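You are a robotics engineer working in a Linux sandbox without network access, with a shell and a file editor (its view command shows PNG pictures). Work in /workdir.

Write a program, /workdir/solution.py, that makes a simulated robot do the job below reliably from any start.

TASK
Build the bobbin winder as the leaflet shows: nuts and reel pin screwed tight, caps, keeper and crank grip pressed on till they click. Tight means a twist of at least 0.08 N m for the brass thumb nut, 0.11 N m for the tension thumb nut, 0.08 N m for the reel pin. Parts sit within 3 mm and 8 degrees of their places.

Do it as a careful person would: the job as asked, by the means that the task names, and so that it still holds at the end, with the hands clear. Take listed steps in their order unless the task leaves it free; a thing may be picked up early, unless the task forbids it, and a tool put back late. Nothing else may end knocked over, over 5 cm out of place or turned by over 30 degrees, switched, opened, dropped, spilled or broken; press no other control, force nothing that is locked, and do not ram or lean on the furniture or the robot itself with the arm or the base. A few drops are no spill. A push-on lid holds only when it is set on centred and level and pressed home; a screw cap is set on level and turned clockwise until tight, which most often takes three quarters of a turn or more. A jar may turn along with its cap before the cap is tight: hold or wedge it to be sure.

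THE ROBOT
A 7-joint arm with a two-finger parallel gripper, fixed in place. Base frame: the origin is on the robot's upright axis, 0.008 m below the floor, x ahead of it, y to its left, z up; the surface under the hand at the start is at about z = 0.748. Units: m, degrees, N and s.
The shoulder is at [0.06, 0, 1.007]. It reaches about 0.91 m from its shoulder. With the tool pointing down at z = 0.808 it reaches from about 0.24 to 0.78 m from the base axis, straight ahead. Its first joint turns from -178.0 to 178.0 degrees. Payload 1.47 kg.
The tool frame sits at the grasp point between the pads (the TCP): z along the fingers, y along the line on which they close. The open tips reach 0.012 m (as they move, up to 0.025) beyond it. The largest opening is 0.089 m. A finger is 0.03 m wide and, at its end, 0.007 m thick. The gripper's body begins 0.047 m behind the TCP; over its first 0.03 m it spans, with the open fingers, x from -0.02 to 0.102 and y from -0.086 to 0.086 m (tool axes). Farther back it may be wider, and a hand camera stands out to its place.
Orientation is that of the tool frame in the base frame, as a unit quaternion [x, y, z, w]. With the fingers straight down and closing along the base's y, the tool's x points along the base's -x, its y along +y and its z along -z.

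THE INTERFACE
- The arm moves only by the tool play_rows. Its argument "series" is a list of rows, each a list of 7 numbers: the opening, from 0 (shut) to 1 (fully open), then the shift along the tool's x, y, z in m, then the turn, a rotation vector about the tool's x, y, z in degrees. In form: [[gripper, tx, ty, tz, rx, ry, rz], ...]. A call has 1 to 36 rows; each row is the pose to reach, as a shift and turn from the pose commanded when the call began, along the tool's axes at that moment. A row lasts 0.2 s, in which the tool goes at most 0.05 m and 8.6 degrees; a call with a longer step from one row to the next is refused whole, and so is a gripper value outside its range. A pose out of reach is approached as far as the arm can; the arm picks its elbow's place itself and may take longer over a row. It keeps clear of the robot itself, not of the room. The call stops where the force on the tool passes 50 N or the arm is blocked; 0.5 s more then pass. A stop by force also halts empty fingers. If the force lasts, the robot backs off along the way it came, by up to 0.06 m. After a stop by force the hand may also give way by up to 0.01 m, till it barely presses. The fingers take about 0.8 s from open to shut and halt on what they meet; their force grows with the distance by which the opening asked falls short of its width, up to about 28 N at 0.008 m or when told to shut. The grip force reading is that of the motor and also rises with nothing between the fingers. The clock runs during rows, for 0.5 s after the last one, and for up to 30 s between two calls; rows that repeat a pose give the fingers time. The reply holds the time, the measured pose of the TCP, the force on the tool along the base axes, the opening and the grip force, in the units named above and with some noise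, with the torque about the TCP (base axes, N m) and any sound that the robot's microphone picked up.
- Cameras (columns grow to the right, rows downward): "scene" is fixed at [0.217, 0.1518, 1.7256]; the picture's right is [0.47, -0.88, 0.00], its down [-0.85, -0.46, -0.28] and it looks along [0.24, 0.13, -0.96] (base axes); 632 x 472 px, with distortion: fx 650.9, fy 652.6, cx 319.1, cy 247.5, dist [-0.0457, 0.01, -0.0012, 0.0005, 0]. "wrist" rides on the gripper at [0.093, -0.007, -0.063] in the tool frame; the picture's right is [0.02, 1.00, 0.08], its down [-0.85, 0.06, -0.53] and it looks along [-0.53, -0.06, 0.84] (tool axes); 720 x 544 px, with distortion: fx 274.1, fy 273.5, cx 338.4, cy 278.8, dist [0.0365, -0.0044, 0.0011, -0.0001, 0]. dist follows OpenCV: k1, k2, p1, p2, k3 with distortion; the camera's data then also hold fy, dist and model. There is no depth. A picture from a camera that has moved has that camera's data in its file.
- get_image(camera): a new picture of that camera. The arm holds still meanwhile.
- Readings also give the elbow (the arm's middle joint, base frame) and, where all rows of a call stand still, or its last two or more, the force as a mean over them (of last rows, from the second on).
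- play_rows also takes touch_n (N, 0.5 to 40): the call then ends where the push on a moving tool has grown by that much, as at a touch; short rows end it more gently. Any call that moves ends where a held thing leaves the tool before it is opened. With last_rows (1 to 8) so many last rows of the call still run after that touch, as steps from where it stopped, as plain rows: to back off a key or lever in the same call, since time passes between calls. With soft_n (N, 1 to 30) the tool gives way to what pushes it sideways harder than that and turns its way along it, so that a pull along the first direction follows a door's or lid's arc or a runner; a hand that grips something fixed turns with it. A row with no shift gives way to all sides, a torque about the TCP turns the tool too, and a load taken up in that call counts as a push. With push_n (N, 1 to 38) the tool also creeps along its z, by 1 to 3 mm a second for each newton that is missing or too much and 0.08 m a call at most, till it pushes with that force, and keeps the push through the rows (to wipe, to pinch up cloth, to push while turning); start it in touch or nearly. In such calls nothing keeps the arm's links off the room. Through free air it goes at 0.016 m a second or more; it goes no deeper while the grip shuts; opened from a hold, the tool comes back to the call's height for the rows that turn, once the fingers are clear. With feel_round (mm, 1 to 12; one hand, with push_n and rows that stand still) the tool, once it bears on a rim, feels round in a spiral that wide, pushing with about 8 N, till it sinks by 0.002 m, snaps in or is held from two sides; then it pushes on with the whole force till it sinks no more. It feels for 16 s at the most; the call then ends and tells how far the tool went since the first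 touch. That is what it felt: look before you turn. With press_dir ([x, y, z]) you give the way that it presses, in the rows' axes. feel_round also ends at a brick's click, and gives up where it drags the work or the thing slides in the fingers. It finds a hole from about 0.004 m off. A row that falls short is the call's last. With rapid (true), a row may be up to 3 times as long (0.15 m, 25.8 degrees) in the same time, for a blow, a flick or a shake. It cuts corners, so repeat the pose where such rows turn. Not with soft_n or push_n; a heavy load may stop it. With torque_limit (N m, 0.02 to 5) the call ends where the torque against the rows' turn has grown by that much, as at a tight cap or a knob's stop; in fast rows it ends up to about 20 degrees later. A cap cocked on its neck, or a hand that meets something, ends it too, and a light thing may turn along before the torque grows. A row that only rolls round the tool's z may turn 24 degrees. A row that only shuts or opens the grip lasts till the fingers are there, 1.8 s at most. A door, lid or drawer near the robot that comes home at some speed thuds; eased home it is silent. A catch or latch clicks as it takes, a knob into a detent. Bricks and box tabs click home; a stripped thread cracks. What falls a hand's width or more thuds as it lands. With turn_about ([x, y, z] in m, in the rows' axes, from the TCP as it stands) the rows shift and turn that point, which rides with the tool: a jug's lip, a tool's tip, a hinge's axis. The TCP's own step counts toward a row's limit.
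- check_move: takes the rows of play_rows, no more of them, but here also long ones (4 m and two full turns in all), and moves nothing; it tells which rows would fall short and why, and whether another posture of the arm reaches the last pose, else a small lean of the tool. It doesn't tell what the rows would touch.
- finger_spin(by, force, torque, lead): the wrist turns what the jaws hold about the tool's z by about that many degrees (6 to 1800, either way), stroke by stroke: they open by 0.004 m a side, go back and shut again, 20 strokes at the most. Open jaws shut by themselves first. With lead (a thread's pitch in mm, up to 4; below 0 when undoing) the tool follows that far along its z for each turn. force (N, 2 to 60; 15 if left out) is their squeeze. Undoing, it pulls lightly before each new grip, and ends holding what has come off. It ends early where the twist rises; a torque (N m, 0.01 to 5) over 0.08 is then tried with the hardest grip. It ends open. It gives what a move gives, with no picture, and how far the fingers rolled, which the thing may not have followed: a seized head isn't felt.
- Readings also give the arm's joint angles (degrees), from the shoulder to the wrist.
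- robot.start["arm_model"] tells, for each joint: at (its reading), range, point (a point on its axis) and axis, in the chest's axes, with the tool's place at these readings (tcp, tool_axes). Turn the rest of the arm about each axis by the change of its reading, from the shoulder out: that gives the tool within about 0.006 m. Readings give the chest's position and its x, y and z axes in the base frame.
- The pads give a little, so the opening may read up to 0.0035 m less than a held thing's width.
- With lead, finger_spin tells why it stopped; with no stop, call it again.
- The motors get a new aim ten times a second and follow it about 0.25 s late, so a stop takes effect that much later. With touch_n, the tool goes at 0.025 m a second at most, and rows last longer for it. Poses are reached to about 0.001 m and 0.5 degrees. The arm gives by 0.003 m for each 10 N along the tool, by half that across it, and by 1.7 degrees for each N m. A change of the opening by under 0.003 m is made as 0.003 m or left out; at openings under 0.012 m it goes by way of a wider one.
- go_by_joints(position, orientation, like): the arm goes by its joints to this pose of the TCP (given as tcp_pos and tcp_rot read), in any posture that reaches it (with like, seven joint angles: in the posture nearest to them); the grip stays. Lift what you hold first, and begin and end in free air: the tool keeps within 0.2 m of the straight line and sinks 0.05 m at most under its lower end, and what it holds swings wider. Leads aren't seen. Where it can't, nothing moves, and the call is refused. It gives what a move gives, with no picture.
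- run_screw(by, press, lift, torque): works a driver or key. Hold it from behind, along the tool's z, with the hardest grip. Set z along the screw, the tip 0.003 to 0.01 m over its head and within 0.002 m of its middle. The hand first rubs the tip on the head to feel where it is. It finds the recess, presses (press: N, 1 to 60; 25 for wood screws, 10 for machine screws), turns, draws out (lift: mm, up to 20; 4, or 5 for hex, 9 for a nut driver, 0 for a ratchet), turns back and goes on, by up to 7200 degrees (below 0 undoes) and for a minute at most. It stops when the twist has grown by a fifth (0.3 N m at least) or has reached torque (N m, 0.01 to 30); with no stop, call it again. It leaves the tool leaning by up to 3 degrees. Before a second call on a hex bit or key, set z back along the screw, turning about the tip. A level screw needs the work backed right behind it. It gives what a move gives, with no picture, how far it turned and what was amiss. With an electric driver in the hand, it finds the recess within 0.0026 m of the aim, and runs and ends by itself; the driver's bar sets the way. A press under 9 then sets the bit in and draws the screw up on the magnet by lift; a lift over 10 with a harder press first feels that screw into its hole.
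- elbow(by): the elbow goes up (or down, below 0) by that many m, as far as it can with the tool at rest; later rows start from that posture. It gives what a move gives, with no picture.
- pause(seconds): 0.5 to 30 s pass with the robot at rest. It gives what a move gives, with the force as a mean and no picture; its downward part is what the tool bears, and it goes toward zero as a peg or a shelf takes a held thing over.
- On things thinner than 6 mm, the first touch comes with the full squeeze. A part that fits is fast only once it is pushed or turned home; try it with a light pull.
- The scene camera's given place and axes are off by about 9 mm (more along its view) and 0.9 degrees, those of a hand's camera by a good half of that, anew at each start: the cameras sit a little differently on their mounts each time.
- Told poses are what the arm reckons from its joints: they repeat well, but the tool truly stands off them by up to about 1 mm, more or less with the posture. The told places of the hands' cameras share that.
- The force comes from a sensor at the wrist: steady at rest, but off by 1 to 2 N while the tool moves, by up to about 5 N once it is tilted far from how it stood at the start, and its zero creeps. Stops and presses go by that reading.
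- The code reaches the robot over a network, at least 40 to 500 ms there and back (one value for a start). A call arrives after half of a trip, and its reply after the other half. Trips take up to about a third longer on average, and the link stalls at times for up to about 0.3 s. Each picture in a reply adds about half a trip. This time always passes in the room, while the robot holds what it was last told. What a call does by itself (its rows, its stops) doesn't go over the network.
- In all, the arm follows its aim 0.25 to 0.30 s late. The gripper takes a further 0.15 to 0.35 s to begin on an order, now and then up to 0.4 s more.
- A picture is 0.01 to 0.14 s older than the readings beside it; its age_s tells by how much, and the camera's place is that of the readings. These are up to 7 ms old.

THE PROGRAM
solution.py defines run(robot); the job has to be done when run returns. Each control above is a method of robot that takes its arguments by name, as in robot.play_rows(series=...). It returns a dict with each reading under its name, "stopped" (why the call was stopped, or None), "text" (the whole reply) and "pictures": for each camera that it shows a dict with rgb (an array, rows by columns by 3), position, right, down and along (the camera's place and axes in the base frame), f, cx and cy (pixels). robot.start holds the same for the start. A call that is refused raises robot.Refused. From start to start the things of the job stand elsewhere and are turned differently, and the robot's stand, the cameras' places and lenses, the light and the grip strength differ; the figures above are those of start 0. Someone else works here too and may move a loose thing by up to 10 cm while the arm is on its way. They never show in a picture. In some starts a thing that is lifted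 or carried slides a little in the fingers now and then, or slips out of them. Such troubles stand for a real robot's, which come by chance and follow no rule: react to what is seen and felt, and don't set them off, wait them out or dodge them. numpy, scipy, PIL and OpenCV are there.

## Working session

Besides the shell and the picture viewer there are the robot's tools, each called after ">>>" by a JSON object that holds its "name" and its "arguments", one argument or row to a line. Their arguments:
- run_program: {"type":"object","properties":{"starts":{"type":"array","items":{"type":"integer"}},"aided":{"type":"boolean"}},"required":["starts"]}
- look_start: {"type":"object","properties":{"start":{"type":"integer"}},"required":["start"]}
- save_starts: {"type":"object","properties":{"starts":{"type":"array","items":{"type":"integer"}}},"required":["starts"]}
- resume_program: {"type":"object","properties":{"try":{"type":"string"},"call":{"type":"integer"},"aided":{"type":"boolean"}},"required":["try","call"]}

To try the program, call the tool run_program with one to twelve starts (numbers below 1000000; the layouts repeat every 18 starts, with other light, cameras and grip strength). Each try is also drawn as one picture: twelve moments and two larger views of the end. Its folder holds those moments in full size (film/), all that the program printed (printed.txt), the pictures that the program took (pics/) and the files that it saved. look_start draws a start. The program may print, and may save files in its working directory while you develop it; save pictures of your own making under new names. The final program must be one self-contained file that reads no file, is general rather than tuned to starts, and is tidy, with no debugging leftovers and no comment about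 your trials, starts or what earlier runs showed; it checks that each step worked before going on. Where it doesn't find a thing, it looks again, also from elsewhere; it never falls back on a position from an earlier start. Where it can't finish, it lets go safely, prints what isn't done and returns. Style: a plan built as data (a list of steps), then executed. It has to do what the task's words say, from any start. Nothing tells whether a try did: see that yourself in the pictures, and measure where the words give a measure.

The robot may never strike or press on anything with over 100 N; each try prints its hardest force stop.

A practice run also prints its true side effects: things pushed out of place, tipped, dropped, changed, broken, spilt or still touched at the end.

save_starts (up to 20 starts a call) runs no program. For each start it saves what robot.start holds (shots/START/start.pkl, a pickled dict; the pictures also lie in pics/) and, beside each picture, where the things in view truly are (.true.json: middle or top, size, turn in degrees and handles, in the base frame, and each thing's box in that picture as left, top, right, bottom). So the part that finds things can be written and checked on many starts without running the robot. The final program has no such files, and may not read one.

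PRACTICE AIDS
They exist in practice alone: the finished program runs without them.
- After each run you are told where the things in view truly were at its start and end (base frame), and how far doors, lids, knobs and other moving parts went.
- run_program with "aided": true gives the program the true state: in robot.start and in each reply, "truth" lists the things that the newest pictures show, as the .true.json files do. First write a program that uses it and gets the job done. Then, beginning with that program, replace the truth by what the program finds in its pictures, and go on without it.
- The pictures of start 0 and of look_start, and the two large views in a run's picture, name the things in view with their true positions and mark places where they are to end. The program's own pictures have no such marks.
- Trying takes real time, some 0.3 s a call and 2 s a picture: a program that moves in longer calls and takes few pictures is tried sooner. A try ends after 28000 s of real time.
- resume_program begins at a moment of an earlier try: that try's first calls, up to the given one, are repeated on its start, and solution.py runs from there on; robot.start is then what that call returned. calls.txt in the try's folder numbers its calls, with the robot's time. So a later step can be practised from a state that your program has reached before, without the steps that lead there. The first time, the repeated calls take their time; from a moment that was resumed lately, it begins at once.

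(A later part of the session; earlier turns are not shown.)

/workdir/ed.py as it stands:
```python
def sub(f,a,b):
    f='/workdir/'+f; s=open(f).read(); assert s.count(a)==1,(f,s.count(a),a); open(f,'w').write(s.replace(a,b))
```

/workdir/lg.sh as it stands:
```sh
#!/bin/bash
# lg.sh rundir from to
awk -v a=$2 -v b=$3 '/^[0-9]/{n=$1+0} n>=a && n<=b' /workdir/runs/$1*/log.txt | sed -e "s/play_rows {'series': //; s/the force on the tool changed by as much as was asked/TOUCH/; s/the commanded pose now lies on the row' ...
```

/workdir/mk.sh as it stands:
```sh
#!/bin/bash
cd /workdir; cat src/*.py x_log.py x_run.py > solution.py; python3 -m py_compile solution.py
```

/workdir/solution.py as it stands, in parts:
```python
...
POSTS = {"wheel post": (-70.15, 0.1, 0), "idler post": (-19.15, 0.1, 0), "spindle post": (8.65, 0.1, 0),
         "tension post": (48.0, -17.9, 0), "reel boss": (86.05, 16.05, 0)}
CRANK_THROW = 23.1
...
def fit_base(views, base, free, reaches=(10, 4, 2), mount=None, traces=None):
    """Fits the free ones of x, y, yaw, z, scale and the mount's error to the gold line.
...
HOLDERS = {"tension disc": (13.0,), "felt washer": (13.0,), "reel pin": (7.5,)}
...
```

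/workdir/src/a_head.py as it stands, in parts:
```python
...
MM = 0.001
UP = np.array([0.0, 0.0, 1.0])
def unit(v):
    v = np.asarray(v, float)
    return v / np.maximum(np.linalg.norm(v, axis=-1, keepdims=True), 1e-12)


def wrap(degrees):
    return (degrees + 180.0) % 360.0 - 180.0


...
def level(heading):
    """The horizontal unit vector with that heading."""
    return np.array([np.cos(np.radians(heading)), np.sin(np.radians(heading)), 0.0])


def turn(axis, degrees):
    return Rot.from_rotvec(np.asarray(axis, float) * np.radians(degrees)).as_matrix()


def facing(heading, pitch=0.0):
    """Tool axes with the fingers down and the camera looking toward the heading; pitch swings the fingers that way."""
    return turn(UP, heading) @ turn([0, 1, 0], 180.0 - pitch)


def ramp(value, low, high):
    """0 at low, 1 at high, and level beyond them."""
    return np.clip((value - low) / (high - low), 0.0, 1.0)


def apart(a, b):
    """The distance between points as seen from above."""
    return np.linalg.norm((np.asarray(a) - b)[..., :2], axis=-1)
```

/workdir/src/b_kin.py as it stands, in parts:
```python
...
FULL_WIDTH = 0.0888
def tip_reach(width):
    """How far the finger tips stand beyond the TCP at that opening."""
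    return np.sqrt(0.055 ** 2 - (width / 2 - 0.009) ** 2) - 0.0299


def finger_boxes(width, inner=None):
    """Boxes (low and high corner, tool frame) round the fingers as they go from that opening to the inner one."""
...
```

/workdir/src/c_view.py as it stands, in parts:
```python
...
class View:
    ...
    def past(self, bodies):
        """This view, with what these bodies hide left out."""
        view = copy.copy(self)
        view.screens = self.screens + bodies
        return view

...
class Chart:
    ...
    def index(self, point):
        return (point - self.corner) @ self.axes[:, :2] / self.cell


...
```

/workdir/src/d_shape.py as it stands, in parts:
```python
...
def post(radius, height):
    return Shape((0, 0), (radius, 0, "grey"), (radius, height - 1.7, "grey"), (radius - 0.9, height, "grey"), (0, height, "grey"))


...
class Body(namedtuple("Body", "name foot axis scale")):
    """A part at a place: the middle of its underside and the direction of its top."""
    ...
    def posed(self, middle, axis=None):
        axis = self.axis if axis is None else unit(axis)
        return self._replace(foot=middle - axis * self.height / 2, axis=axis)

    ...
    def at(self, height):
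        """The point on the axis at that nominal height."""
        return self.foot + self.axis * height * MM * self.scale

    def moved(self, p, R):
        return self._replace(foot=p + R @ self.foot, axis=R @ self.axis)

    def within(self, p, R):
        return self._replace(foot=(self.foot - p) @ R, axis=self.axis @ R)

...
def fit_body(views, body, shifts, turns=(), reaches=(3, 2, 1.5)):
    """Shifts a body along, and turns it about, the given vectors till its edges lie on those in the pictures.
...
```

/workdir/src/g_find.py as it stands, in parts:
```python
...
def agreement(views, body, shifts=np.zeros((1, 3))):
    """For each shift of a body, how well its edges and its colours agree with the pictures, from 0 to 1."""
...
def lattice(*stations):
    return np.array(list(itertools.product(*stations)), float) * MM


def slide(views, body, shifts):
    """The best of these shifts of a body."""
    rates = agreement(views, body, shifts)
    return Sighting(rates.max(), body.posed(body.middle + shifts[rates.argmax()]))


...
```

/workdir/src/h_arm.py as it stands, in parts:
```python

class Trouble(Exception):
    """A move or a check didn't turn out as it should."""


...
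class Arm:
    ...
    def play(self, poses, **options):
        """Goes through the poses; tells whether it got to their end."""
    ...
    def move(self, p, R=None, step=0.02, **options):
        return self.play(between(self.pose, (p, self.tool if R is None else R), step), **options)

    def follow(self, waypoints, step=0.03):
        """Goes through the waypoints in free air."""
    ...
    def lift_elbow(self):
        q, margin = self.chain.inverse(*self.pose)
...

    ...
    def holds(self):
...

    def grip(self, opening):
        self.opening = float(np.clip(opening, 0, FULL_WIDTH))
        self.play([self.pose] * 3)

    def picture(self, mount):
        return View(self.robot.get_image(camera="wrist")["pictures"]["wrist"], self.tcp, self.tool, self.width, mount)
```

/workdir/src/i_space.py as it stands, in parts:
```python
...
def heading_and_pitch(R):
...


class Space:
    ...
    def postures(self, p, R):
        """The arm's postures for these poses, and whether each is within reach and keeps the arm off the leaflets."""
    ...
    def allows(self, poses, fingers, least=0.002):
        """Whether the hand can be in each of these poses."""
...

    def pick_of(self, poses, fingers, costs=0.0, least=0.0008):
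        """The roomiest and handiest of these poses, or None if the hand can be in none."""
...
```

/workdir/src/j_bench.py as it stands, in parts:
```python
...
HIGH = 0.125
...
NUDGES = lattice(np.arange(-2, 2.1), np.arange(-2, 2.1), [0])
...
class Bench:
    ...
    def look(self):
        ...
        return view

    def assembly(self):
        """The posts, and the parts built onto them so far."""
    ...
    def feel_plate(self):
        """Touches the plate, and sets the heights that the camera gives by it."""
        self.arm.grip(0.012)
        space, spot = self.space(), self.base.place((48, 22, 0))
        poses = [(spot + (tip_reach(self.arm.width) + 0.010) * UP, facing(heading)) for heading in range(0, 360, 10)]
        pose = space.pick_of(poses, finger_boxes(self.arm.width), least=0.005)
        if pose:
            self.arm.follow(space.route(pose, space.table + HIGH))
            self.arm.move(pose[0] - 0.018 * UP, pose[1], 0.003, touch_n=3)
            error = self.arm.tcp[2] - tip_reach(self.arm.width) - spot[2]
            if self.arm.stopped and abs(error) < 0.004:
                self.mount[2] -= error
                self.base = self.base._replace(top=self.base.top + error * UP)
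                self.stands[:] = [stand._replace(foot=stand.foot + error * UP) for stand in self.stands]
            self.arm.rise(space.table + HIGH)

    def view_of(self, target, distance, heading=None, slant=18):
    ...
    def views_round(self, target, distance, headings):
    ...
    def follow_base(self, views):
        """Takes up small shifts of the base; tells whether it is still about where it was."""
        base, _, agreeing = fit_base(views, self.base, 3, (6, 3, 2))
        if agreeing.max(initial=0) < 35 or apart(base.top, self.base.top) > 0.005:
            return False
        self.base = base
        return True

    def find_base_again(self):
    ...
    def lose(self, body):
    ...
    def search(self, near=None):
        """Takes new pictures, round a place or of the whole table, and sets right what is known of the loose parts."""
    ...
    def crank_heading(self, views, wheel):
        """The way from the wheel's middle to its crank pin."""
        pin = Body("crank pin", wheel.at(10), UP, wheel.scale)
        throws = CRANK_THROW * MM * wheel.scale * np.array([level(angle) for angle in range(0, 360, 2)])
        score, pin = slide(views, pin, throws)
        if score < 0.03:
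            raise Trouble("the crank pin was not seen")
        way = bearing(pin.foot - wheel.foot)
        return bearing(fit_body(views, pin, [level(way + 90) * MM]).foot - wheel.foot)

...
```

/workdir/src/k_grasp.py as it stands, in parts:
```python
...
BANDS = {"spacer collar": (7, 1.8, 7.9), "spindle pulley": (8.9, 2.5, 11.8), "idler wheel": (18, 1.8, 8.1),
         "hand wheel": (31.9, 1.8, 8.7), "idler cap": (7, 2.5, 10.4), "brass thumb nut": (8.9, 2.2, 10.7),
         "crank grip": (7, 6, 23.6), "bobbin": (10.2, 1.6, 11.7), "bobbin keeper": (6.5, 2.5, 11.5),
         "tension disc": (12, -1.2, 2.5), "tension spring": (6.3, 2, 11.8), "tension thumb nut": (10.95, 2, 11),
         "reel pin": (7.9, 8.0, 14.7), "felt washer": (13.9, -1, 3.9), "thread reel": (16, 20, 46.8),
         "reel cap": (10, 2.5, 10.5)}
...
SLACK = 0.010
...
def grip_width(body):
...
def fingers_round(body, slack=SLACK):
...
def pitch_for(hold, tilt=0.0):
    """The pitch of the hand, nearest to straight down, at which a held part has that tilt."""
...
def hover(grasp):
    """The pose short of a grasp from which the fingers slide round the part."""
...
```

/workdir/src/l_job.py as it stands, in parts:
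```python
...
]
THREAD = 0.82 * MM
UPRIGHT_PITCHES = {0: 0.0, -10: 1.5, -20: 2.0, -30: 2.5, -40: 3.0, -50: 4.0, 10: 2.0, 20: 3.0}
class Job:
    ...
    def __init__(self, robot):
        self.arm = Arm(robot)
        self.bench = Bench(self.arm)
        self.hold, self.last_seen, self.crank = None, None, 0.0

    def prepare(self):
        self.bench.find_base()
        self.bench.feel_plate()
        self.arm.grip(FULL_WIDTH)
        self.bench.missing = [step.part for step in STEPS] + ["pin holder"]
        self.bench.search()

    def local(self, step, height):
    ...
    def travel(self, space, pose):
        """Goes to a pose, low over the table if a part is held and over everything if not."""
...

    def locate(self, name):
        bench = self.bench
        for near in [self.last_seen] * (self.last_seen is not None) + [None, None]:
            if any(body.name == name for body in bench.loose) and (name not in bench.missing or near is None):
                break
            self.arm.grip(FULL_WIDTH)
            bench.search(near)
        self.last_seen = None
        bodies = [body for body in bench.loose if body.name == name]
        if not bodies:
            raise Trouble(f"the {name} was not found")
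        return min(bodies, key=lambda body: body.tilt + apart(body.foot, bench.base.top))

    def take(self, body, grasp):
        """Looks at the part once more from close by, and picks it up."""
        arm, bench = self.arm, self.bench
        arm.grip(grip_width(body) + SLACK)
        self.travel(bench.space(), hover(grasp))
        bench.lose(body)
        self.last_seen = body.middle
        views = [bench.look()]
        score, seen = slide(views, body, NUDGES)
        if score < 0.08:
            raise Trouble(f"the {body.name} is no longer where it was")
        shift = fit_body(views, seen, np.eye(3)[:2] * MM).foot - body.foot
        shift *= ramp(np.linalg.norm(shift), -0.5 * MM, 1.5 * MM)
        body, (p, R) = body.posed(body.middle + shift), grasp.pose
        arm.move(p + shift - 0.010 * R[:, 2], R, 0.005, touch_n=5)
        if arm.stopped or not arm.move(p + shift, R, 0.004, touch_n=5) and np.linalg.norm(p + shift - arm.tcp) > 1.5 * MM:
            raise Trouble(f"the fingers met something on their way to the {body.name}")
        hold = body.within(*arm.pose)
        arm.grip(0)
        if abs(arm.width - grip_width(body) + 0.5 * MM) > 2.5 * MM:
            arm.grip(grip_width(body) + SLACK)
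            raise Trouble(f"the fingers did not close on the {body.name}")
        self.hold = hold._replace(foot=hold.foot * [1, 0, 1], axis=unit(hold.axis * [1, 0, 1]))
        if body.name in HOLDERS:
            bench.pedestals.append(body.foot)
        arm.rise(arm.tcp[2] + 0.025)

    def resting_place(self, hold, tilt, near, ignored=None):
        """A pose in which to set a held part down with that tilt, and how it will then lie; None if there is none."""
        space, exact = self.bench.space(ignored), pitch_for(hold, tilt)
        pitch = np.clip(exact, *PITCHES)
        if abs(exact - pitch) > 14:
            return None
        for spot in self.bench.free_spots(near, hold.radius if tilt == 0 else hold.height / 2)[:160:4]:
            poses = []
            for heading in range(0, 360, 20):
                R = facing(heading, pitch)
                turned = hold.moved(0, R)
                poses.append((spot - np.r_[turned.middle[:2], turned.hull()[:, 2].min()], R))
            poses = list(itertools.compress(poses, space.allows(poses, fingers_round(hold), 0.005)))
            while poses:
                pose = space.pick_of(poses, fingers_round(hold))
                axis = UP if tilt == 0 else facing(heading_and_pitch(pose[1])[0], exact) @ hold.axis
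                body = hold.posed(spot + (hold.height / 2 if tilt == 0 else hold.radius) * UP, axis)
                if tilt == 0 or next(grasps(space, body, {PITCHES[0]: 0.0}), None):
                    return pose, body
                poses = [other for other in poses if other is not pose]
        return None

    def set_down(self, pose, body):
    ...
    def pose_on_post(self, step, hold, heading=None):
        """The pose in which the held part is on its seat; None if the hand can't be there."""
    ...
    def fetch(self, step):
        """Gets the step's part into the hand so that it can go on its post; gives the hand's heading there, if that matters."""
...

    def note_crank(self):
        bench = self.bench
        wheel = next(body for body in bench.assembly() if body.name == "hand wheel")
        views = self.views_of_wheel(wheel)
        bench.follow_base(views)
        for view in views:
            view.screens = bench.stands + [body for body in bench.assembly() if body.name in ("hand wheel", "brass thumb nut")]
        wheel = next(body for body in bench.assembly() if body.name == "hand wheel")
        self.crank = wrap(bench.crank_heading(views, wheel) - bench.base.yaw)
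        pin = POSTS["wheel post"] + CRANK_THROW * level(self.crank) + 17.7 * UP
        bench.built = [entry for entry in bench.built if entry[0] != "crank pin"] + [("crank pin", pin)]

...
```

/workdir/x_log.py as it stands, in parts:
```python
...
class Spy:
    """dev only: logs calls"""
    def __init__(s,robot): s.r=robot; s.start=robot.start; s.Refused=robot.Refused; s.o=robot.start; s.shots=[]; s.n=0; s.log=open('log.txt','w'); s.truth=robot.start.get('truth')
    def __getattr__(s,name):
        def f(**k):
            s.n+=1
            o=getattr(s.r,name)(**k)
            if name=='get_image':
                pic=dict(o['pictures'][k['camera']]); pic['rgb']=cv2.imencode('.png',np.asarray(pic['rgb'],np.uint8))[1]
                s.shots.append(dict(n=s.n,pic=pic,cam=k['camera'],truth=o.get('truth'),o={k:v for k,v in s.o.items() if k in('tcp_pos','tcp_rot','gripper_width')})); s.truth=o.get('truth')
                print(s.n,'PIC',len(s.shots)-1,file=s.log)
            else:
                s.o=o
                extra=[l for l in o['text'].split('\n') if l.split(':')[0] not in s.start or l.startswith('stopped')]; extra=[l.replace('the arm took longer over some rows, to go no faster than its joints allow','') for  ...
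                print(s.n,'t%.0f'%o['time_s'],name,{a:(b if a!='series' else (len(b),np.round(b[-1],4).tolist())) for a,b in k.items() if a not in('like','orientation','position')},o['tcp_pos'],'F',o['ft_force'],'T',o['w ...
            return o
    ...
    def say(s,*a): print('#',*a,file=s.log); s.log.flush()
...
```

```bash
cd /workdir && sed -i "s/joints allow a turn\.\*\//joints allow a turn[^]]*]\//" lg.sh && grep -h feel_round runs/*/log.txt | cut -c1-700 | head -3; ./lg.sh 017 165 165 400
python3 - <<'E'
from ed import sub
sub('src/j_bench.py','''        pin = Body("crank pin", wheel.at(10), UP, wheel.scale)
        throws = CRANK_THROW * MM * wheel.scale * np.array([level(angle) for angle in range(0, 360, 2)])
        score, pin = slide(views, pin, throws)
        if score < 0.03:
''','''        throws = CRANK_THROW * MM * wheel.scale * np.array([level(angle) for angle in range(0, 360, 2)]).reshape(-1, 9, 3)
        score, pin = max((slide(views, Body("crank pin", wheel.at(10) + arc[4], UP, wheel.scale), arc - arc[4]) for arc in throws),
                         key=lambda sighting: sighting.score)
        if score < 0.07:
''')
sub('src/j_bench.py','''fit_base(views, self.base, 3, (6, 3, 2))''','''fit_base([view.past(self.assembly()) for view in views], self.base, 3, (6, 3, 2))''')
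sub('src/h_arm.py','''    def grip(self, opening):
        self.opening = float(np.clip(opening, 0, FULL_WIDTH))
        self.play([self.pose] * 3)
''','''    def grip(self, opening):
        self.opening = float(np.clip(opening, 0, FULL_WIDTH))
        self.play([self.pose] * 2)

    def feel_round(self, width):
        """Presses lightly down and feels round for a hole, then takes the push off again."""
        rest = self.force[2]
        self.play([self.pose] * 3, push_n=8, feel_round=width, press_dir=(-UP @ self.tool).tolist())
        self.move(self.tcp + GIVE * max(self.force[2] - rest, 0) * UP)
''')
sub('src/h_arm.py','''class Trouble(Exception):''','''# How far the arm gives to each newton of a push from below.
GIVE = 0.5 * MM


class Trouble(Exception):''')
s=open('src/l_job.py').read()
a=s.index('    def take(self, body, grasp):'); b=s.index('    def resting_place')
s=s[:a]+'''    def grips(self, body):
        return abs(self.arm.width - grip_width(body) + 0.5 * MM) < 2.5 * MM

    def seize(self, body, p, R):
        """Slides the fingers round a part till they are in that pose, and shuts them on it."""
        arm = self.arm
        arm.move(p - 0.010 * R[:, 2], R, 0.005, touch_n=5)
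        if arm.stopped or not arm.move(p, R, 0.004, touch_n=5) and np.linalg.norm(p - arm.tcp) > 1.5 * MM:
            raise Trouble(f"the fingers met something on their way to the {body.name}")
        hold = body.within(*arm.pose)
        arm.grip(0)
        if not self.grips(body):
            arm.grip(grip_width(body) + SLACK)
            raise Trouble(f"the fingers did not close on the {body.name}")
        self.hold = hold._replace(foot=hold.foot * [1, 0, 1], axis=unit(hold.axis * [1, 0, 1]))

    def take(self, body, grasp):
        """Looks at the part once more from close by, and picks it up."""
        arm, bench = self.arm, self.bench
        arm.grip(grip_width(body) + SLACK)
        self.travel(bench.space(), hover(grasp))
        bench.lose(body)
        self.last_seen = body.middle
        views = [bench.look()]
        score, seen = slide(views, body, NUDGES)
        shift = fit_body(views, seen, np.eye(3)[:2] * MM).foot - body.foot
        arm.robot.say("take", body.name, "%.2f" % score, shift * 1e3, "hold", grasp.hold.foot * 1e3, np.round(heading_and_pitch(grasp.pose[1])))
        if score < 0.08:
            raise Trouble(f"the {body.name} is no longer where it was")
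        shift *= ramp(np.linalg.norm(shift), -0.5 * MM, 1.5 * MM)
        self.seize(body.posed(body.middle + shift), grasp.pose[0] + shift, grasp.pose[1])
        if body.name in HOLDERS:
            bench.pedestals.append(body.foot)
        arm.rise(arm.tcp[2] + 0.025)

'''+s[b:]
a=s.index('    def note_crank(self):')
s=s[:a]+'''    def views_of_post(self, step):
        """Views of the step's place from both sides of the base."""
        bench = self.bench
        self.arm.grip(FULL_WIDTH)
        for _ in range(2):
            views = bench.views_round(self.target(step).middle, 0.12, bench.base.yaw + np.array([-90, 90]))
            if bench.follow_base(views):
                return views
            bench.find_base_again()
        raise Trouble("the base can't be made out")

    def note_crank(self, views):
        bench = self.bench
        bench.built = [entry for entry in bench.built if entry[0] != "crank pin"]
        wheel = next(body for body in bench.assembly() if body.name == "hand wheel")
        self.crank = wrap(bench.crank_heading([view.past(bench.assembly()) for view in views], wheel) - bench.base.yaw)
        self.arm.robot.say("crank", self.crank)
        bench.built.append(("crank pin", POSTS["wheel post"] + CRANK_THROW * level(self.crank) + 17.7 * UP))

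    def shift_in_hand(self, view):
        """How far the held part seems to have slid along the pads."""
        body = self.hold.moved(view.tcp, view.tool)
        score, seen = slide([view], body, np.outer(np.arange(-12, 12.1, 0.5), view.tool[:, 0] * MM))
        return np.array([score, (fit_body([view], seen, [view.tool[:, 0] * MM]).foot - body.foot) @ view.tool[:, 0] * 1e3])

    def above_seat(self, step):
        """How far the held part is above its seat, in nominal mm."""
        return (self.hold.moved(*self.arm.pose).foot - self.target(step).foot)[2] / (MM * self.hold.scale)

    def bring(self, step, heading):
        """Brings the held part to just above its post."""
        arm, bench = self.arm, self.bench
        pose = self.pose_on_post(step, self.hold, heading)
        if not pose:
            raise Trouble(f"the hand can't bring the {step.part} to its post")
        R = pose[1]
        self.travel(bench.space(), (self.target(step, step.entry + 14).foot - R @ self.hold.foot, R))
        view = bench.look()
        if not bench.follow_base([view.past([self.hold.moved(*arm.pose)])]):
            self.base_moved = True
            raise Trouble("the base is no longer where it was")
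        arm.robot.say("inhand", self.shift_in_hand(view))
        arm.move(self.target(step, step.entry + 6).foot - R @ self.hold.foot, R, 0.004, touch_n=5)

    def lower(self, step):
        """Lowers the held part down its post as far as it goes lightly, feeling round wherever it catches."""
        arm = self.arm
        R = facing(heading_and_pitch(arm.tool)[0], pitch_for(self.hold))
        threaded = step.entry - step.seat + (1.5 if step.finish == "screw" else -3.5)
        goal = self.target(step, step.seat - 3).foot - R @ self.hold.foot
        for tries_left in (3, 2, 1, 0):
            arm.move(goal, R, 0.003, touch_n=5)
            if not arm.holds:
                raise Trouble(f"the {step.part} slipped from the fingers")
            if self.above_seat(step) < (2 if step.finish == "set" else threaded) or not tries_left:
                break
            arm.robot.say("caught", self.above_seat(step))
            arm.feel_round(2 if self.above_seat(step) < threaded else 4)
            goal = np.r_[arm.tcp[:2], goal[2]]
        if self.above_seat(step) > threaded:
            raise Trouble(f"the {step.part} did not go onto its post")

    def let_go_on_post(self, step):
        target = self.target(step)
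        self.arm.grip(grip_width(target) + 0.007)
        self.hold, self.last_seen = None, target.foot
        top = max(self.target(step, step.entry).foot[2], target.foot[2] + target.height + 0.004)
        self.arm.rise(top + tip_reach(self.arm.width) + 0.014)

    def press(self, step):
        """Presses a cap with the shut finger tips till it clicks."""
        arm, target, space = self.arm, self.target(step), self.bench.space()
        home = target.foot + (target.height + tip_reach(0)) * UP
        pose = space.pick_of([(home, facing(heading)) for heading in range(0, 360, 10)], finger_boxes(0))
        if not pose:
            raise Trouble(f"the hand can't get onto the {step.part}")
        arm.grip(0)
        self.travel(space, (home + 0.016 * UP, pose[1]))
        arm.move(home - 0.003 * UP, pose[1], 0.003, touch_n=4)
        rest = arm.force
        for _ in range(20):
            push, off = arm.force - rest, arm.tcp - home
            if arm.clicks and push[2] > 12 or np.linalg.norm(push) > 42 or off[2] < -0.004:
                break
            if not arm.move(arm.tcp + (0.2 * MM * push - off) * [1, 1, 0] - (0.004 if push[2] < 25 else 0.002) * UP, step=0.002):
                break
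        arm.robot.say("pressed", (arm.tcp - home) * 1e3, arm.force)
        arm.rise(home[2] + 0.018)
        arm.grip(grip_width(target) + SLACK)
        if not arm.clicks:
            raise Trouble(f"the {step.part} did not click")

    def turned(self, step, angles):
        """The hand's poses as it turns clockwise about the step's post and follows the thread down."""
        axis, (p, R) = self.target(step).foot, self.arm.pose
        if apart(p, axis) < 2 * MM:
            axis = p
        return [(axis + turn(UP, -angle) @ (p - axis) - THREAD * angle / 360 * UP, turn(UP, -angle) @ R) for angle in angles]

    def stroke_on(self, part, depth):
        """The heading from which fingers that cover this much (mm) of a part can turn it furthest: its length and pose."""
        centre = part.at(BANDS[part.name][2] - depth) + tip_reach(grip_width(part)) * UP
        headings = heading_and_pitch(self.arm.tool)[0] + np.arange(185, -186, -5)
        fine = self.bench.space().allows([(centre, facing(way)) for way in headings], fingers_round(part, 0.005), 0.0015)
        runs = np.cumprod([np.r_[fine[k:], np.zeros(k)] for k in range(34)], 0).sum(0)
        first = np.argmax(runs - np.abs(np.arange(len(runs)) - 4) / 100)
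        return 5.0 * (runs[first] - 1), (centre, facing(headings[first]))

    def twist(self, step, stroke):
        """Turns the held part by up to that stroke; gives how far it went, and whether it then bears the twist with a margin."""
        arm = self.arm
        zero, before = arm.torque[2], heading_and_pitch(arm.tool)[0]
        if not arm.holds:
            arm.grip(0)
            if not self.grips(self.target(step)):
                raise Trouble(f"the {step.part} was lost while it was turned")
        centring = 0.2 * MM * arm.force * [1, 1, 0] * (np.hypot(*arm.force[:2]) > 2)
        arm.play([(p + centring, R) for p, R in self.turned(step, np.linspace(0, stroke, int(stroke / 8) + 2)[1:])], torque_limit=0.08)
        done, firm = wrap(before - heading_and_pitch(arm.tool)[0] - 90) + 90, 0
        easy = 0 if arm.stopped or arm.torque[2] - zero > 0.04 else 3
        while easy < (12 if firm else 3):
            twist = arm.torque[2] - zero
            easy, firm = (0 if twist > 0.04 else easy + 1), firm + (twist > 1.3 * step.twist)
            if twist > 1.75 * step.twist or firm > 7 and twist > 1.3 * step.twist:
                arm.robot.say("tight", twist, firm)
                return done, True
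            if done > stroke - 2:
                break
            arm.play(self.turned(step, (1.5, 3)))
            done += 3
        return done, False

    def screw(self, step):
        """Turns a part down its thread, stroke by stroke, till it is tight; gives the degrees that took."""
        arm, target = self.arm, self.target(step)
        run = np.clip(self.above_seat(step), 0, 6)
        free = self.bench.space().allows(self.turned(step, np.arange(5, 166, 5)), fingers_round(target, 0.005), 0.001)
        stroke, total = 5.0 * np.cumprod(free).sum(), 0.0
        while total < 4500:
            done, tight = self.twist(step, stroke) if stroke else (0.0, False)
            total += done
            if tight:
                return total
            if self.hold:
                for d in ((0, 0, 1.5), (0, 0, -1.5)):
                    arm.move(arm.tcp + np.array(d) * MM)
            arm.grip(grip_width(target) + 0.005)
            self.hold = None
            part = self.target(step, step.seat + max(run - THREAD / MM * total / 360, 0))
            _, low, high = BANDS[step.part]
            stroke, pose = max((self.stroke_on(part, depth) for depth in (high - low, 4.5)), key=lambda option: option[0])
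            if stroke < 20:
                raise Trouble(f"there is no room to turn the {step.part}")
            self.roll_to(pose, fingers_round(part, 0.005))
        raise Trouble(f"the {step.part} did not get tight")

    def roll_to(self, pose, fingers):
        """Rolls the open fingers round a post to a pose, rising over whatever is in the way."""
        arm, space, (p, R) = self.arm, self.bench.space(), pose
        arm.lift_elbow()
        rolls = space.postures(np.array([p, arm.tcp]), np.array([R, arm.tool]))[0][:, 6]
        swings = [turn(UP, angle) @ R for angle in np.linspace(rolls[0] - rolls[1], 0, 24)]
        for rise in np.arange(0, 0.03, 0.003) + max(arm.tcp[2] - p[2] - MM, 0):
            path = [(p + rise * UP, S) for S in swings]
            if space.allows(path, fingers, 0.0008)[1:].all():
                return arm.follow(path[::23][:1] + path[11::12] + [pose])
        raise Trouble("the fingers can't roll round the post")

    def height_on_post(self, step, views):
        """How far (mm) above its seat the pictures show the part; None if they don't show it on its post."""
        rises = np.arange(-1, step.entry - step.seat + 1, 0.5)
        views = [view.past(self.bench.assembly()) for view in views]
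        scores = agreement(views, self.target(step), lattice([0], [0], rises)) * np.where(rises < 1.6, 1.5, 1.0)
        self.arm.robot.say("onpost %.2f" % scores.max(), rises[scores.argmax()])
        return rises[scores.argmax()] if scores.max() > 0.16 else None

    def take_on_post(self, step):
        """Takes hold of the step's part if it is on its post; tells whether it is."""
        arm, rise = self.arm, self.height_on_post(step, self.views_of_post(step))
        part = self.target(step, step.seat + (rise if rise and rise > 2 else 0))
        reach = tip_reach(grip_width(part)) + max(BANDS[step.part][1], 1) * MM
        pose = self.pose_on_post(step, part._replace(foot=reach * UP, axis=-UP))
        if pose:
            arm.grip(grip_width(part) + 0.007)
            self.travel(self.bench.space(), (pose[0] + (step.entry - step.seat + 16) * MM * UP + part.height * UP, pose[1]))
            try:
                self.seize(part, part.foot + reach * UP, pose[1])
            except Trouble:
                arm.rise(self.bench.base.table + HIGH)
        return self.hold is not None

    def attempt(self, step):
        arm, bench = self.arm, self.bench
        if self.base_moved:
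            bench.find_base_again()
            self.base_moved = False
        felt = self.near_post and self.take_on_post(step)
        if not felt:
            self.near_post, arm.clicks = False, 0
            if step.post == "crank pin":
                self.note_crank(self.views_of_post(step))
            self.bring(step, self.fetch(step))
        self.near_post = True
        self.lower(step)
        arm.robot.say("left", self.above_seat(step))
        home = self.screw(step) > 1400 if step.finish == "screw" else self.above_seat(step) < 2 or step.finish == "press"
        self.let_go_on_post(step)
        if step.finish == "press":
            self.press(step)
        views = [bench.look()]
        if not (home and (self.height_on_post(step, views) is not None or felt)):
            views = self.views_of_post(step)
            rise = self.height_on_post(step, views)
            if rise is None or rise > 2:
                raise Trouble(f"the {step.part} is not seen on its seat")
        bench.missing.remove(step.part)
        bench.built.append((step.part, self.local(step, step.seat)))
        if step.part in ("hand wheel", "idler wheel"):
            self.note_crank(views)

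    def recover(self):
        """Frees the hand after a mishap, setting down whatever it holds."""
        arm = self.arm
        if self.hold and arm.holds:
            arm.rise(arm.tcp[2] + 0.03)
            rest = self.resting_place(self.hold, 0, arm.tcp) or self.resting_place(self.hold, 90, arm.tcp)
            if rest:
                self.set_down(*rest)
                self.near_post = False
        elif self.hold:
            self.hold, self.last_seen = None, arm.tcp
        arm.rise(self.bench.base.table + HIGH)

    def do(self, step):
        self.last_seen, self.near_post = None, False
        for again in range(6):
            try:
                if again:
                    self.recover()
                return self.attempt(step)
            except Trouble as trouble:
                self.arm.robot.say("TROUBLE", trouble)
                print(f"{step.part}: {trouble}")
        raise Trouble(f"the {step.part} could not be fitted")
'''
s=s.replace('THREAD = 0.82 * MM','THREAD = 1.0 * MM').replace('''        self.hold, self.last_seen, self.crank = None, None, 0.0
''','''        self.hold, self.last_seen, self.crank = None, None, 0.0
        self.near_post, self.base_moved = False, False
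''').replace('path[::23][:1] + path[11::12] + [pose]','[path[0], path[12], path[-1], pose]')
open('src/l_job.py','w').write(s)
sub('x_log.py',"print(s.n,'t%.0f'%o['time_s'],","print(s.n,'t%.0f r%.0f'%(o['time_s'],time.time()-s.t0),")
sub('x_log.py',"s.shots=[];","s.shots=[]; s.t0=time.time();")
E
./mk.sh
```

```text
165 t312 (6,[.0,-.0002,-.0004,.0165,-.0762,.1729,.1196]),'touch_n': 5} [.402,.3612,.8204] F [-.2,-.1,.1] T [.02,.04,.0] w .0159 28.3  stopped in row 5: TOUCH; 
# left 7.190868210230739
```

```bash
cd /workdir && python3 - <<'E'
from ed import sub
sub('src/l_job.py','''                break
            self.arm.grip(FULL_WIDTH)
            bench.search(near)''','''                break
            self.stand_back()
            bench.search(near)''')
sub('src/l_job.py','''        self.arm.grip(FULL_WIDTH)
        for _ in range(2):''','''        self.stand_back()
        for _ in range(2):''')
sub('src/l_job.py','''    def locate(self, name):''','''    def stand_back(self):
        self.arm.rise(self.bench.base.table + HIGH)
        self.arm.grip(FULL_WIDTH)

    def locate(self, name):''')
sub('src/l_job.py','''        self.bench.feel_plate()
        self.arm.grip(FULL_WIDTH)''','''        self.bench.feel_plate()
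        self.stand_back()''')
sub('src/j_bench.py','''            self.arm.rise(space.table + HIGH)
''','')
E
./mk.sh
```

```text
(no output)
```

>>> {"name": "run_program", "arguments": {
  "starts": [12,14,3],
  "aided": true
}}

```text
start 12: the program ran to its end; ended at 1528 s after 707 calls; force stops 0; side effects: none; picture: runs/018_start12/film.png
truly, at the start (base frame, m): winder base middle [0.449, 0.315, 0.77], turned -44.0 degrees; spacer collar middle [0.328, 0.327, 0.749], turned -120.0 degrees; spacer collar middle [0.311, 0.387, 0.749], turned 159.0 degrees; spacer collar middle [0.26, 0.449, 0.755], turned -155.0 degrees; hand wheel middle [0.433, 0.464, 0.758], turned -46.0 degrees; idler wheel middle [0.244, 0.301, 0.752], turned 57.0 degrees; spindle pulley middle [0.358, 0.24, 0.761], turned 145.0 degrees; bobbin middle [0.473, 0.193, 0.751], turned 149.0 degrees; tension disc middle [0.495, 0.116, 0.759], turned -47.0 degrees; tension disc middle [0.545, 0.075, 0.759], turned -49.0 degrees; tension spring middle [0.568, 0.136, 0.757], turned -24.0 degrees; felt washer middle [0.615, 0.159, 0.76], turned -49.0 degrees; thread reel middle [0.372, 0.166, 0.768], turned -79.0 degrees; brass thumb nut middle [0.174, 0.433, 0.757], turned 110.0 degrees; crank grip middle [0.526, 0.352, 0.752], turned -4.0 degrees; idler cap middle [0.413, 0.242, 0.751], turned 107.0 degrees
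truly, at the end (base frame, m): winder base middle [0.449, 0.315, 0.77], turned -44.0 degrees; spacer collar middle [0.454, 0.31, 0.762], turned -179.0 degrees; hand wheel middle [0.402, 0.361, 0.778], turned -46.0 degrees; idler wheel middle [0.436, 0.328, 0.773], turned 63.0 degrees; spindle pulley middle [0.455, 0.31, 0.781], turned 150.0 degrees; bobbin middle [0.455, 0.31, 0.783], turned -106.0 degrees; tension disc middle [0.47, 0.271, 0.768], turned -32.0 degrees; tension disc middle [0.47, 0.271, 0.77], turned -24.0 degrees; tension spring middle [0.469, 0.272, 0.777], turned -9.0 degrees; thread reel middle [0.517, 0.269, 0.802], turned -74.0 degrees; brass thumb nut middle [0.402, 0.361, 0.791], turned 70.0 degrees; crank grip middle [0.417, 0.346, 0.788], turned 163.0 degrees; idler cap middle [0.436, 0.328, 0.785], turned 112.0 degrees; bobbin keeper middle [0.455, 0.31, 0.795], turned -65.0 degrees; tension thumb nut middle [0.469, 0.271, 0.788], turned 65.0 degrees; reel cap middle [0.517, 0.269, 0.83], turned -176.0 degrees
missing [] calls 63 cpu 31
DONE
real 2375 cpu 71

start 14: the program ran to its end; ended at 111 s after 48 calls; force stops 0; side effects: none; picture: runs/018_start14/film.png
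truly, at the start (base frame, m): winder base middle [0.442, -0.176, 0.758], turned -85.0 degrees; spacer collar middle [0.26, 0.09, 0.742], turned 9.0 degrees; spacer collar middle [0.296, -0.172, 0.736], turned -12.0 degrees; spacer collar middle [0.37, 0.096, 0.742], turned -4.0 degrees; hand wheel middle [0.513, 0.079, 0.751], turned -46.0 degrees; idler wheel middle [0.301, -0.038, 0.745], turned 176.0 degrees; spindle pulley middle [0.239, -0.184, 0.749], turned 38.0 degrees; bobbin middle [0.326, -0.214, 0.738], turned -79.0 degrees; tension disc middle [0.345, -0.358, 0.747], turned 99.0 degrees; tension disc middle [0.35, -0.429, 0.747], turned 84.0 degrees; tension spring middle [0.555, -0.408, 0.744], turned -2.0 degrees; felt washer middle [0.471, -0.417, 0.748], turned -90.0 degrees; thread reel middle [0.321, -0.294, 0.756], turned 120.0 degrees; brass thumb nut middle [0.362, -0.171, 0.738], turned 94.0 degrees; crank grip middle [0.352, -0.112, 0.739], turned 55.0 degrees; idler cap middle [0.264, -0.094, 0.738], turned -126.0 degrees
truly, at the end (base frame, m): winder base middle [0.442, -0.176, 0.758], turned -85.0 degrees; spacer collar middle [0.26, 0.09, 0.742], turned 9.0 degrees; spacer collar middle [0.296, -0.172, 0.736], turned -12.0 degrees; spacer collar middle [0.37, 0.096, 0.742], turned -4.0 degrees; hand wheel middle [0.513, 0.079, 0.751], turned -46.0 degrees; idler wheel middle [0.301, -0.038, 0.745], turned 176.0 degrees; spindle pulley middle [0.239, -0.184, 0.749], turned 38.0 degrees; bobbin middle [0.326, -0.214, 0.738], turned -79.0 degrees; tension disc middle [0.345, -0.358, 0.747], turned 99.0 degrees; tension disc middle [0.35, -0.429, 0.747], turned 84.0 degrees; tension spring middle [0.555, -0.408, 0.744], turned -2.0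 degrees; felt washer middle [0.471, -0.417, 0.748], turned -90.0 degrees; thread reel middle [0.321, -0.294, 0.756], turned 120.0 degrees; brass thumb nut middle [0.362, -0.171, 0.738], turned 94.0 degrees; crank grip middle [0.352, -0.112, 0.739], turned 55.0 degrees; idler cap middle [0.264, -0.094, 0.738], turned -126.0 degrees
FAILED the arm stopped short (out of reach)
real 69 cpu 6

start 3: the program ran to its end; ended at 1533 s after 685 calls; force stops 0; side effects: none; picture: runs/018_start3/film.png
truly, at the start (base frame, m): winder base middle [0.552, 0.218, 0.762], turned -42.0 degrees; spacer collar middle [0.45, 0.123, 0.74], turned 72.0 degrees; spacer collar middle [0.626, 0.313, 0.74], turned -136.0 degrees; spacer collar middle [0.328, 0.282, 0.746], turned 148.0 degrees; hand wheel middle [0.406, 0.433, 0.755], turned -83.0 degrees; idler wheel middle [0.286, 0.255, 0.749], turned -73.0 degrees; spindle pulley middle [0.391, 0.19, 0.753], turned -11.0 degrees; bobbin middle [0.452, 0.19, 0.742], turned 3.0 degrees; tension disc middle [0.62, 0.05, 0.751], turned -37.0 degrees; tension disc middle [0.67, 0.001, 0.751], turned 125.0 degrees; tension spring middle [0.713, -0.047, 0.743], turned -49.0 degrees; felt washer middle [0.752, 0.087, 0.752], turned -56.0 degrees; thread reel middle [0.684, 0.241, 0.76], turned 146.0 degrees; brass thumb nut middle [0.574, 0.329, 0.742], turned 72.0 degrees; crank grip middle [0.498, 0.101, 0.744], turned 11.0 degrees; idler cap middle [0.444, 0.345, 0.748], turned 3.0 degrees
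truly, at the end (base frame, m): winder base middle [0.552, 0.218, 0.762], turned -42.0 degrees; spacer collar middle [0.559, 0.211, 0.755], turned 107.0 degrees; hand wheel middle [0.498, 0.265, 0.772], turned -42.0 degrees; idler wheel middle [0.537, 0.231, 0.766], turned -115.0 degrees; spindle pulley middle [0.558, 0.212, 0.775], turned -23.0 degrees; bobbin middle [0.558, 0.212, 0.777], turned -39.0 degrees; tension disc middle [0.576, 0.171, 0.76], turned 17.0 degrees; tension disc middle [0.576, 0.171, 0.763], turned 159.0 degrees; tension spring middle [0.577, 0.172, 0.771], turned -2.0 degrees; thread reel middle [0.629, 0.171, 0.797], turned 174.0 degrees; brass thumb nut middle [0.498, 0.265, 0.786], turned -165.0 degrees; crank grip middle [0.516, 0.25, 0.782], turned -61.0 degrees; idler cap middle [0.537, 0.231, 0.78], turned 12.0 degrees; bobbin keeper middle [0.558, 0.212, 0.79], turned -17.0 degrees; tension thumb nut middle [0.576, 0.171, 0.783], turned 67.0 degrees; reel cap middle [0.628, 0.171, 0.828], turned 167.0 degrees
missing [] calls 62 cpu 31
DONE
real 2250 cpu 65
```

```bash
cd /workdir; ls runs/018_start12/film; cat > sm.sh <<'E'
#!/bin/bash
# summary: sm.sh 018_start12
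awk '/^[0-9]+ t/{n=$1;t=$2;r=$3} /^# found/{next} /^# STEP/{printf "\n%s %s %s %s |",n,t,r,substr($0,8);next} /^#/{printf " %s;",substr($0,3)} END{print ""}' /workdir/runs/$1/log.txt | sed -E 's/([0-9]\.[0-9][0-9])[0-9]+/\1/g; s/ +/ /g; s/\b0\.([0-9])/.\1/g; s/take [a-z ]+/take /g; s/\[ /[/g; s/ \]/]/g'
E
chmod +x sm.sh; ./sm.sh 018_start12; ./sm.sh 018_start3; ./lg.sh 018_start14 43 48
```

```text
00_0s.png
01_36s.png
02_90s.png
03_152s.png
04_251s.png
05_345s.png
06_543s.png
07_751s.png
08_935s.png
09_1100s.png
10_1362s.png
11_1528s.png

62 t154 r117 spacer collar | take .43 [-.34 .33 0.] hold [0. 0. 26.74] [-60. 0.]; inhand [.15 -.78]; left -.46; onpost .50 .5;
76 t182 r138 spacer collar | take .54 [-.13 -.03 0.] hold [0. 0. 26.74] [-40. 0.]; inhand [.1 1.1]; left -.25; onpost .56 .0;
91 t204 r158 spacer collar | take .62 [1.16 -.7 0.] hold [0. 0. 26.74] [-20. 0.]; inhand [.1 .66]; left -1.13; onpost .45 -.5;
106 t228 r177 spindle pulley | take .53 [-.44 .12 0.] hold [0. 0. 27.45] [-50. 0.]; inhand [.47 .67]; left .13; onpost 1.05 .5;
121 t250 r197 hand wheel | take .79 [.14 .3 0.] hold [0. 0. 22.63] [80. 0.]; inhand [.64 .2]; caught 19.82; left .02; onpost 1.21 1.0; crank 1.87;
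143 t294 r239 idler wheel | take .59 [.39 -.22 0.] hold [0. 0. 26.22] [-230. 0.]; inhand [.67 -.15]; left -.07; onpost .77 .5; crank 1.43;
157 t317 r260 brass thumb nut | take .62 [-.38 .43 0.] hold [0. 0. 27.16] [-190. 0.]; inhand [.41 -1.19]; left 4.82; tight .16 2; onpost .80 .5;
268 t586 r673 idler cap | take .71 [-.08 .26 0.] hold [0. 0. 27.4] [-230. 0.]; inhand [.47 .46]; left 1.87; pressed [.27 .66 .17] [-3.3 -2.7 23.1]; onpost 1.03 .0;
292 t620 r720 crank grip | crank .81; take .32 [.16 -.04 0.] hold [-13.79 0. 20.2] [-184. -10.]; take .35 [0. .08 0.] hold [-13.87 0. 21.07] [-219. -5.]; take .50 [-.44 -.37 0.] hold [-5.32 -0. 33.25] [-39. -60.]; take .18 [.03 -.23 0.] hold [0. 0. 30.69] [-40. 0.]; inhand [0. -.29]; left .58; pressed [1.6 -.04 -1.12] [1. -3.2 15.8]; onpost .19 1.5;
400 t812 r886 bobbin | take .56 [.24 .15 0.] hold [0. 0. 26.6] [-150. 0.]; inhand [.56 -.1]; left -.06; onpost .98 .5;
414 t836 r916 bobbin keeper | take .28 [-.2 -.54 0.] hold [0. 0. 27.37] [-60. 0.]; inhand [.01 12.21]; left 1.18; pressed [.41 .74 -.28] [-2.3 -2.2 28.]; onpost .46 1.5;
439 t875 r980 tension disc | take .52 [.37 -.44 0.] hold [0. 0. 23.93] [-60. 0.]; inhand [.4 -.12]; left .26; onpost .99 .5;
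453 t898 r1009 tension disc | take .56 [-.06 -.39 0.] hold [0. 0. 23.93] [-70. 0.]; inhand [.44 .34]; caught 13.85; left 1.08; onpost .49 .0;
470 t940 r1144 tension spring | take .41 [.02 .12 0.] hold [0. 0. 26.89] [-60. 0.]; inhand [.27 -.47]; left -.47; onpost .58 -.5;
485 t964 r1172 tension thumb nut | take .68 [-.27 .13 0.] hold [0. 0. 26.96] [-60. 0.]; inhand [.49 .38]; left 5.68; tight .21 2; onpost .80 -.5;
560 t1188 r1694 reel pin | take .40 [.7 -.13 0.] hold [-9. 0. 32.6] [-220. 0.]; inhand [.37 .55]; caught 7.16; left 6.38; tight .15 3; onpost .96 .5;
653 t1440 r2245 felt washer | take .64 [-.24 .68 0.] hold [0. 0. 24.01] [-180. 0.]; inhand [.43 .4]; left .46; onpost 1.21 .0;
667 t1465 r2279 thread reel | take .80 [.92 .51 0.] hold [0. 0. 43.56] [-230. 0.]; inhand [.52 -.05]; left .48; onpost 1.07 .0;
681 t1490 r2312 reel cap | take .70 [.09 .17 0.] hold [0. 0. 27.45] [-200. 0.]; inhand [.44 -.97]; left 1.70; pressed [.54 .04 .12] [-2.3 -1.6 16.5]; onpost 1.14 .5;

61 t147 r111 spacer collar | take .72 [.07 .71 0.] hold [-9. 0. 26.91] [70. 0.]; inhand [.09 -.35]; left -.59; onpost .94 -.5;
78 t184 r140 spacer collar | take .60 [.27 .21 0.] hold [0. 0. 26.91] [-240. 0.]; inhand [.13 -.47]; left -.38; onpost .94 .0;
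92 t209 r160 spacer collar | take .46 [.19 -.35 0.] hold [0. 0. 26.91] [-180. 0.]; inhand [.07 -.39]; left -.56; onpost .80 -.5;
106 t234 r181 spindle pulley | take .36 [.03 -.19 0.] hold [0. 0. 27.65] [-210. 0.]; inhand [.38 -.75]; left -.33; onpost .70 -.5;
120 t258 r201 hand wheel | take .63 [-.18 .37 0.] hold [0. 0. 21.64] [-240. 0.]; inhand [.61 .67]; left .45; onpost 1.18 -.5; crank -.59;
140 t299 r234 idler wheel | take .63 [-.14 -.24 0.] hold [0. 0. 26.13] [-180. 0.]; inhand [.65 -.52]; left -.22; onpost .83 .0; crank -.96;
155 t326 r259 brass thumb nut | take .56 [-.25 .22 0.] hold [0. 0. 27.34] [-210. 0.]; inhand [.36 -.92]; left 5.71; tight .15 3; onpost .60 1.0;
227 t538 r590 idler cap | take .56 [-.22 .38 0.] hold [0. 0. 27.62] [-230. 0.]; inhand [.3 -1.05]; left 1.74; pressed [.09 .5 .36] [-3.1 -.6 15.9]; onpost .97 .0;
250 t575 r631 crank grip | crank -.11; take .25 [-.04 -.26 0.] hold [-15.06 -0. 20.] [-169. -5.]; take .52 [.36 .2 0.] hold [-2.03 0. 37.47] [-82. -60.]; take .29 [-.04 .69 0.] hold [0. 0. 31.19] [90. 0.]; inhand [.13 -.01]; left .13; pressed [1.14 .7 -.95] [-.5 -2.7 18.9]; onpost .21 .5;
334 t746 r777 bobbin | take .65 [-.25 -.4 0.] hold [0. 0. 26.71] [-180. 0.]; inhand [.57 .2]; left .30; onpost .99 1.0;
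350 t772 r805 bobbin keeper | take .53 [-.11 .43 0.] hold [0. 0. 27.6] [-240. 0.]; inhand [.08 -.48]; left 1.15; pressed [.15 .14 -.06] [-1.9 -2.2 16.8]; onpost .80 1.0;
376 t813 r866 tension disc | take .53 [-.01 .67 0.] hold [0. 0. 23.78] [80. 0.]; inhand [.28 -.4]; caught 15.89; left -.18; onpost .91 .0;
395 t860 r986 tension disc | take .45 [-.75 .9 0.] hold [0. -0. 23.78] [-260. 0.]; inhand [.3 .58]; caught 24.55; caught 13.00; left .55; onpost .60 .0;
417 t904 r1091 tension spring | take .49 [-.08 -.13 0.] hold [0. 0. 27.08] [90. 0.]; inhand [.2 -.28]; left -.06; onpost .40 1.5;
433 t934 r1121 tension thumb nut | take .55 [-.48 .42 0.] hold [0. 0. 27.1] [-250. 0.]; inhand [.39 .56]; left 7.62; tight .21 4; onpost .30 -.5;
522 t1176 r1660 reel pin | take .37 [.04 .12 0.] hold [-11.01 -0. 33.08] [-240. -10.]; inhand [.84 1.4]; left 5.27; tight .17 5; onpost .99 .0;
599 t1385 r2077 felt washer | take .40 [.2 -.13 0.] hold [0. 0. 23.83] [-230. 0.]; inhand [.4 -.42]; left .20; onpost 1.11 1.0;
615 t1416 r2106 thread reel | take .80 [-.28 .4 0.] hold [0. 0. 45.02] [-250. 0.]; inhand [.62 -.24]; left -.02; onpost 1.24 -.5;
631 t1444 r2143 reel cap | take .82 [.2 .03 0.] hold [-16.35 -0. 26.02] [-226. -10.]; take .63 [-.45 .04 0.] hold [0. 0. 27.64] [-200. 0.]; inhand [.49 -.05]; left 1.29; pressed [-.56 .2 .3] [-8.3 -4.2 28.9]; onpost 1.03 .0;
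43 t102 r63 (6,[1.0,-.0725,-.0042,-.0,-.0837,-.2423,.0605])} [.4761,.0563,.8506] F [.2,.4,-.2] T [-.06,.03,-.01] w .0885 .0 
44 PIC 18
45 t106 r66 (8,[1.0,-.1173,-.0244,.0001,.1286,-.0986,-.4089])} [.3569,.0498,.8501] F [-.2,.2,-.5] T [-.03,-.04,.0] w .0885 .0 
46 PIC 19
47 t110 r69 (6,[1.0,-.0689,-.0283,.0001,-.2423,.0837,.0605])} [.2917,.0585,.8504] F [.1,.4,-.3] T [-.05,.0,.0] w .0885 .0 out of reach,approached as far as the arm can: row 5 (row 5: the arm would meet the robot's body; short by .009 m and .0 degrees) 
48 t111 r69 (1,[1.0,-.0082,-.003,.0002,.1286,-.0987,.0605])} [.2913,.0577,.8504] F [.1,.3,-.3] T [-.04,.01,.0] w .0885 .0 out of reach,approached as far as the arm can: row 1 (row 1: the arm would meet the robot's body; short by .008 m and .0 degrees) 
```

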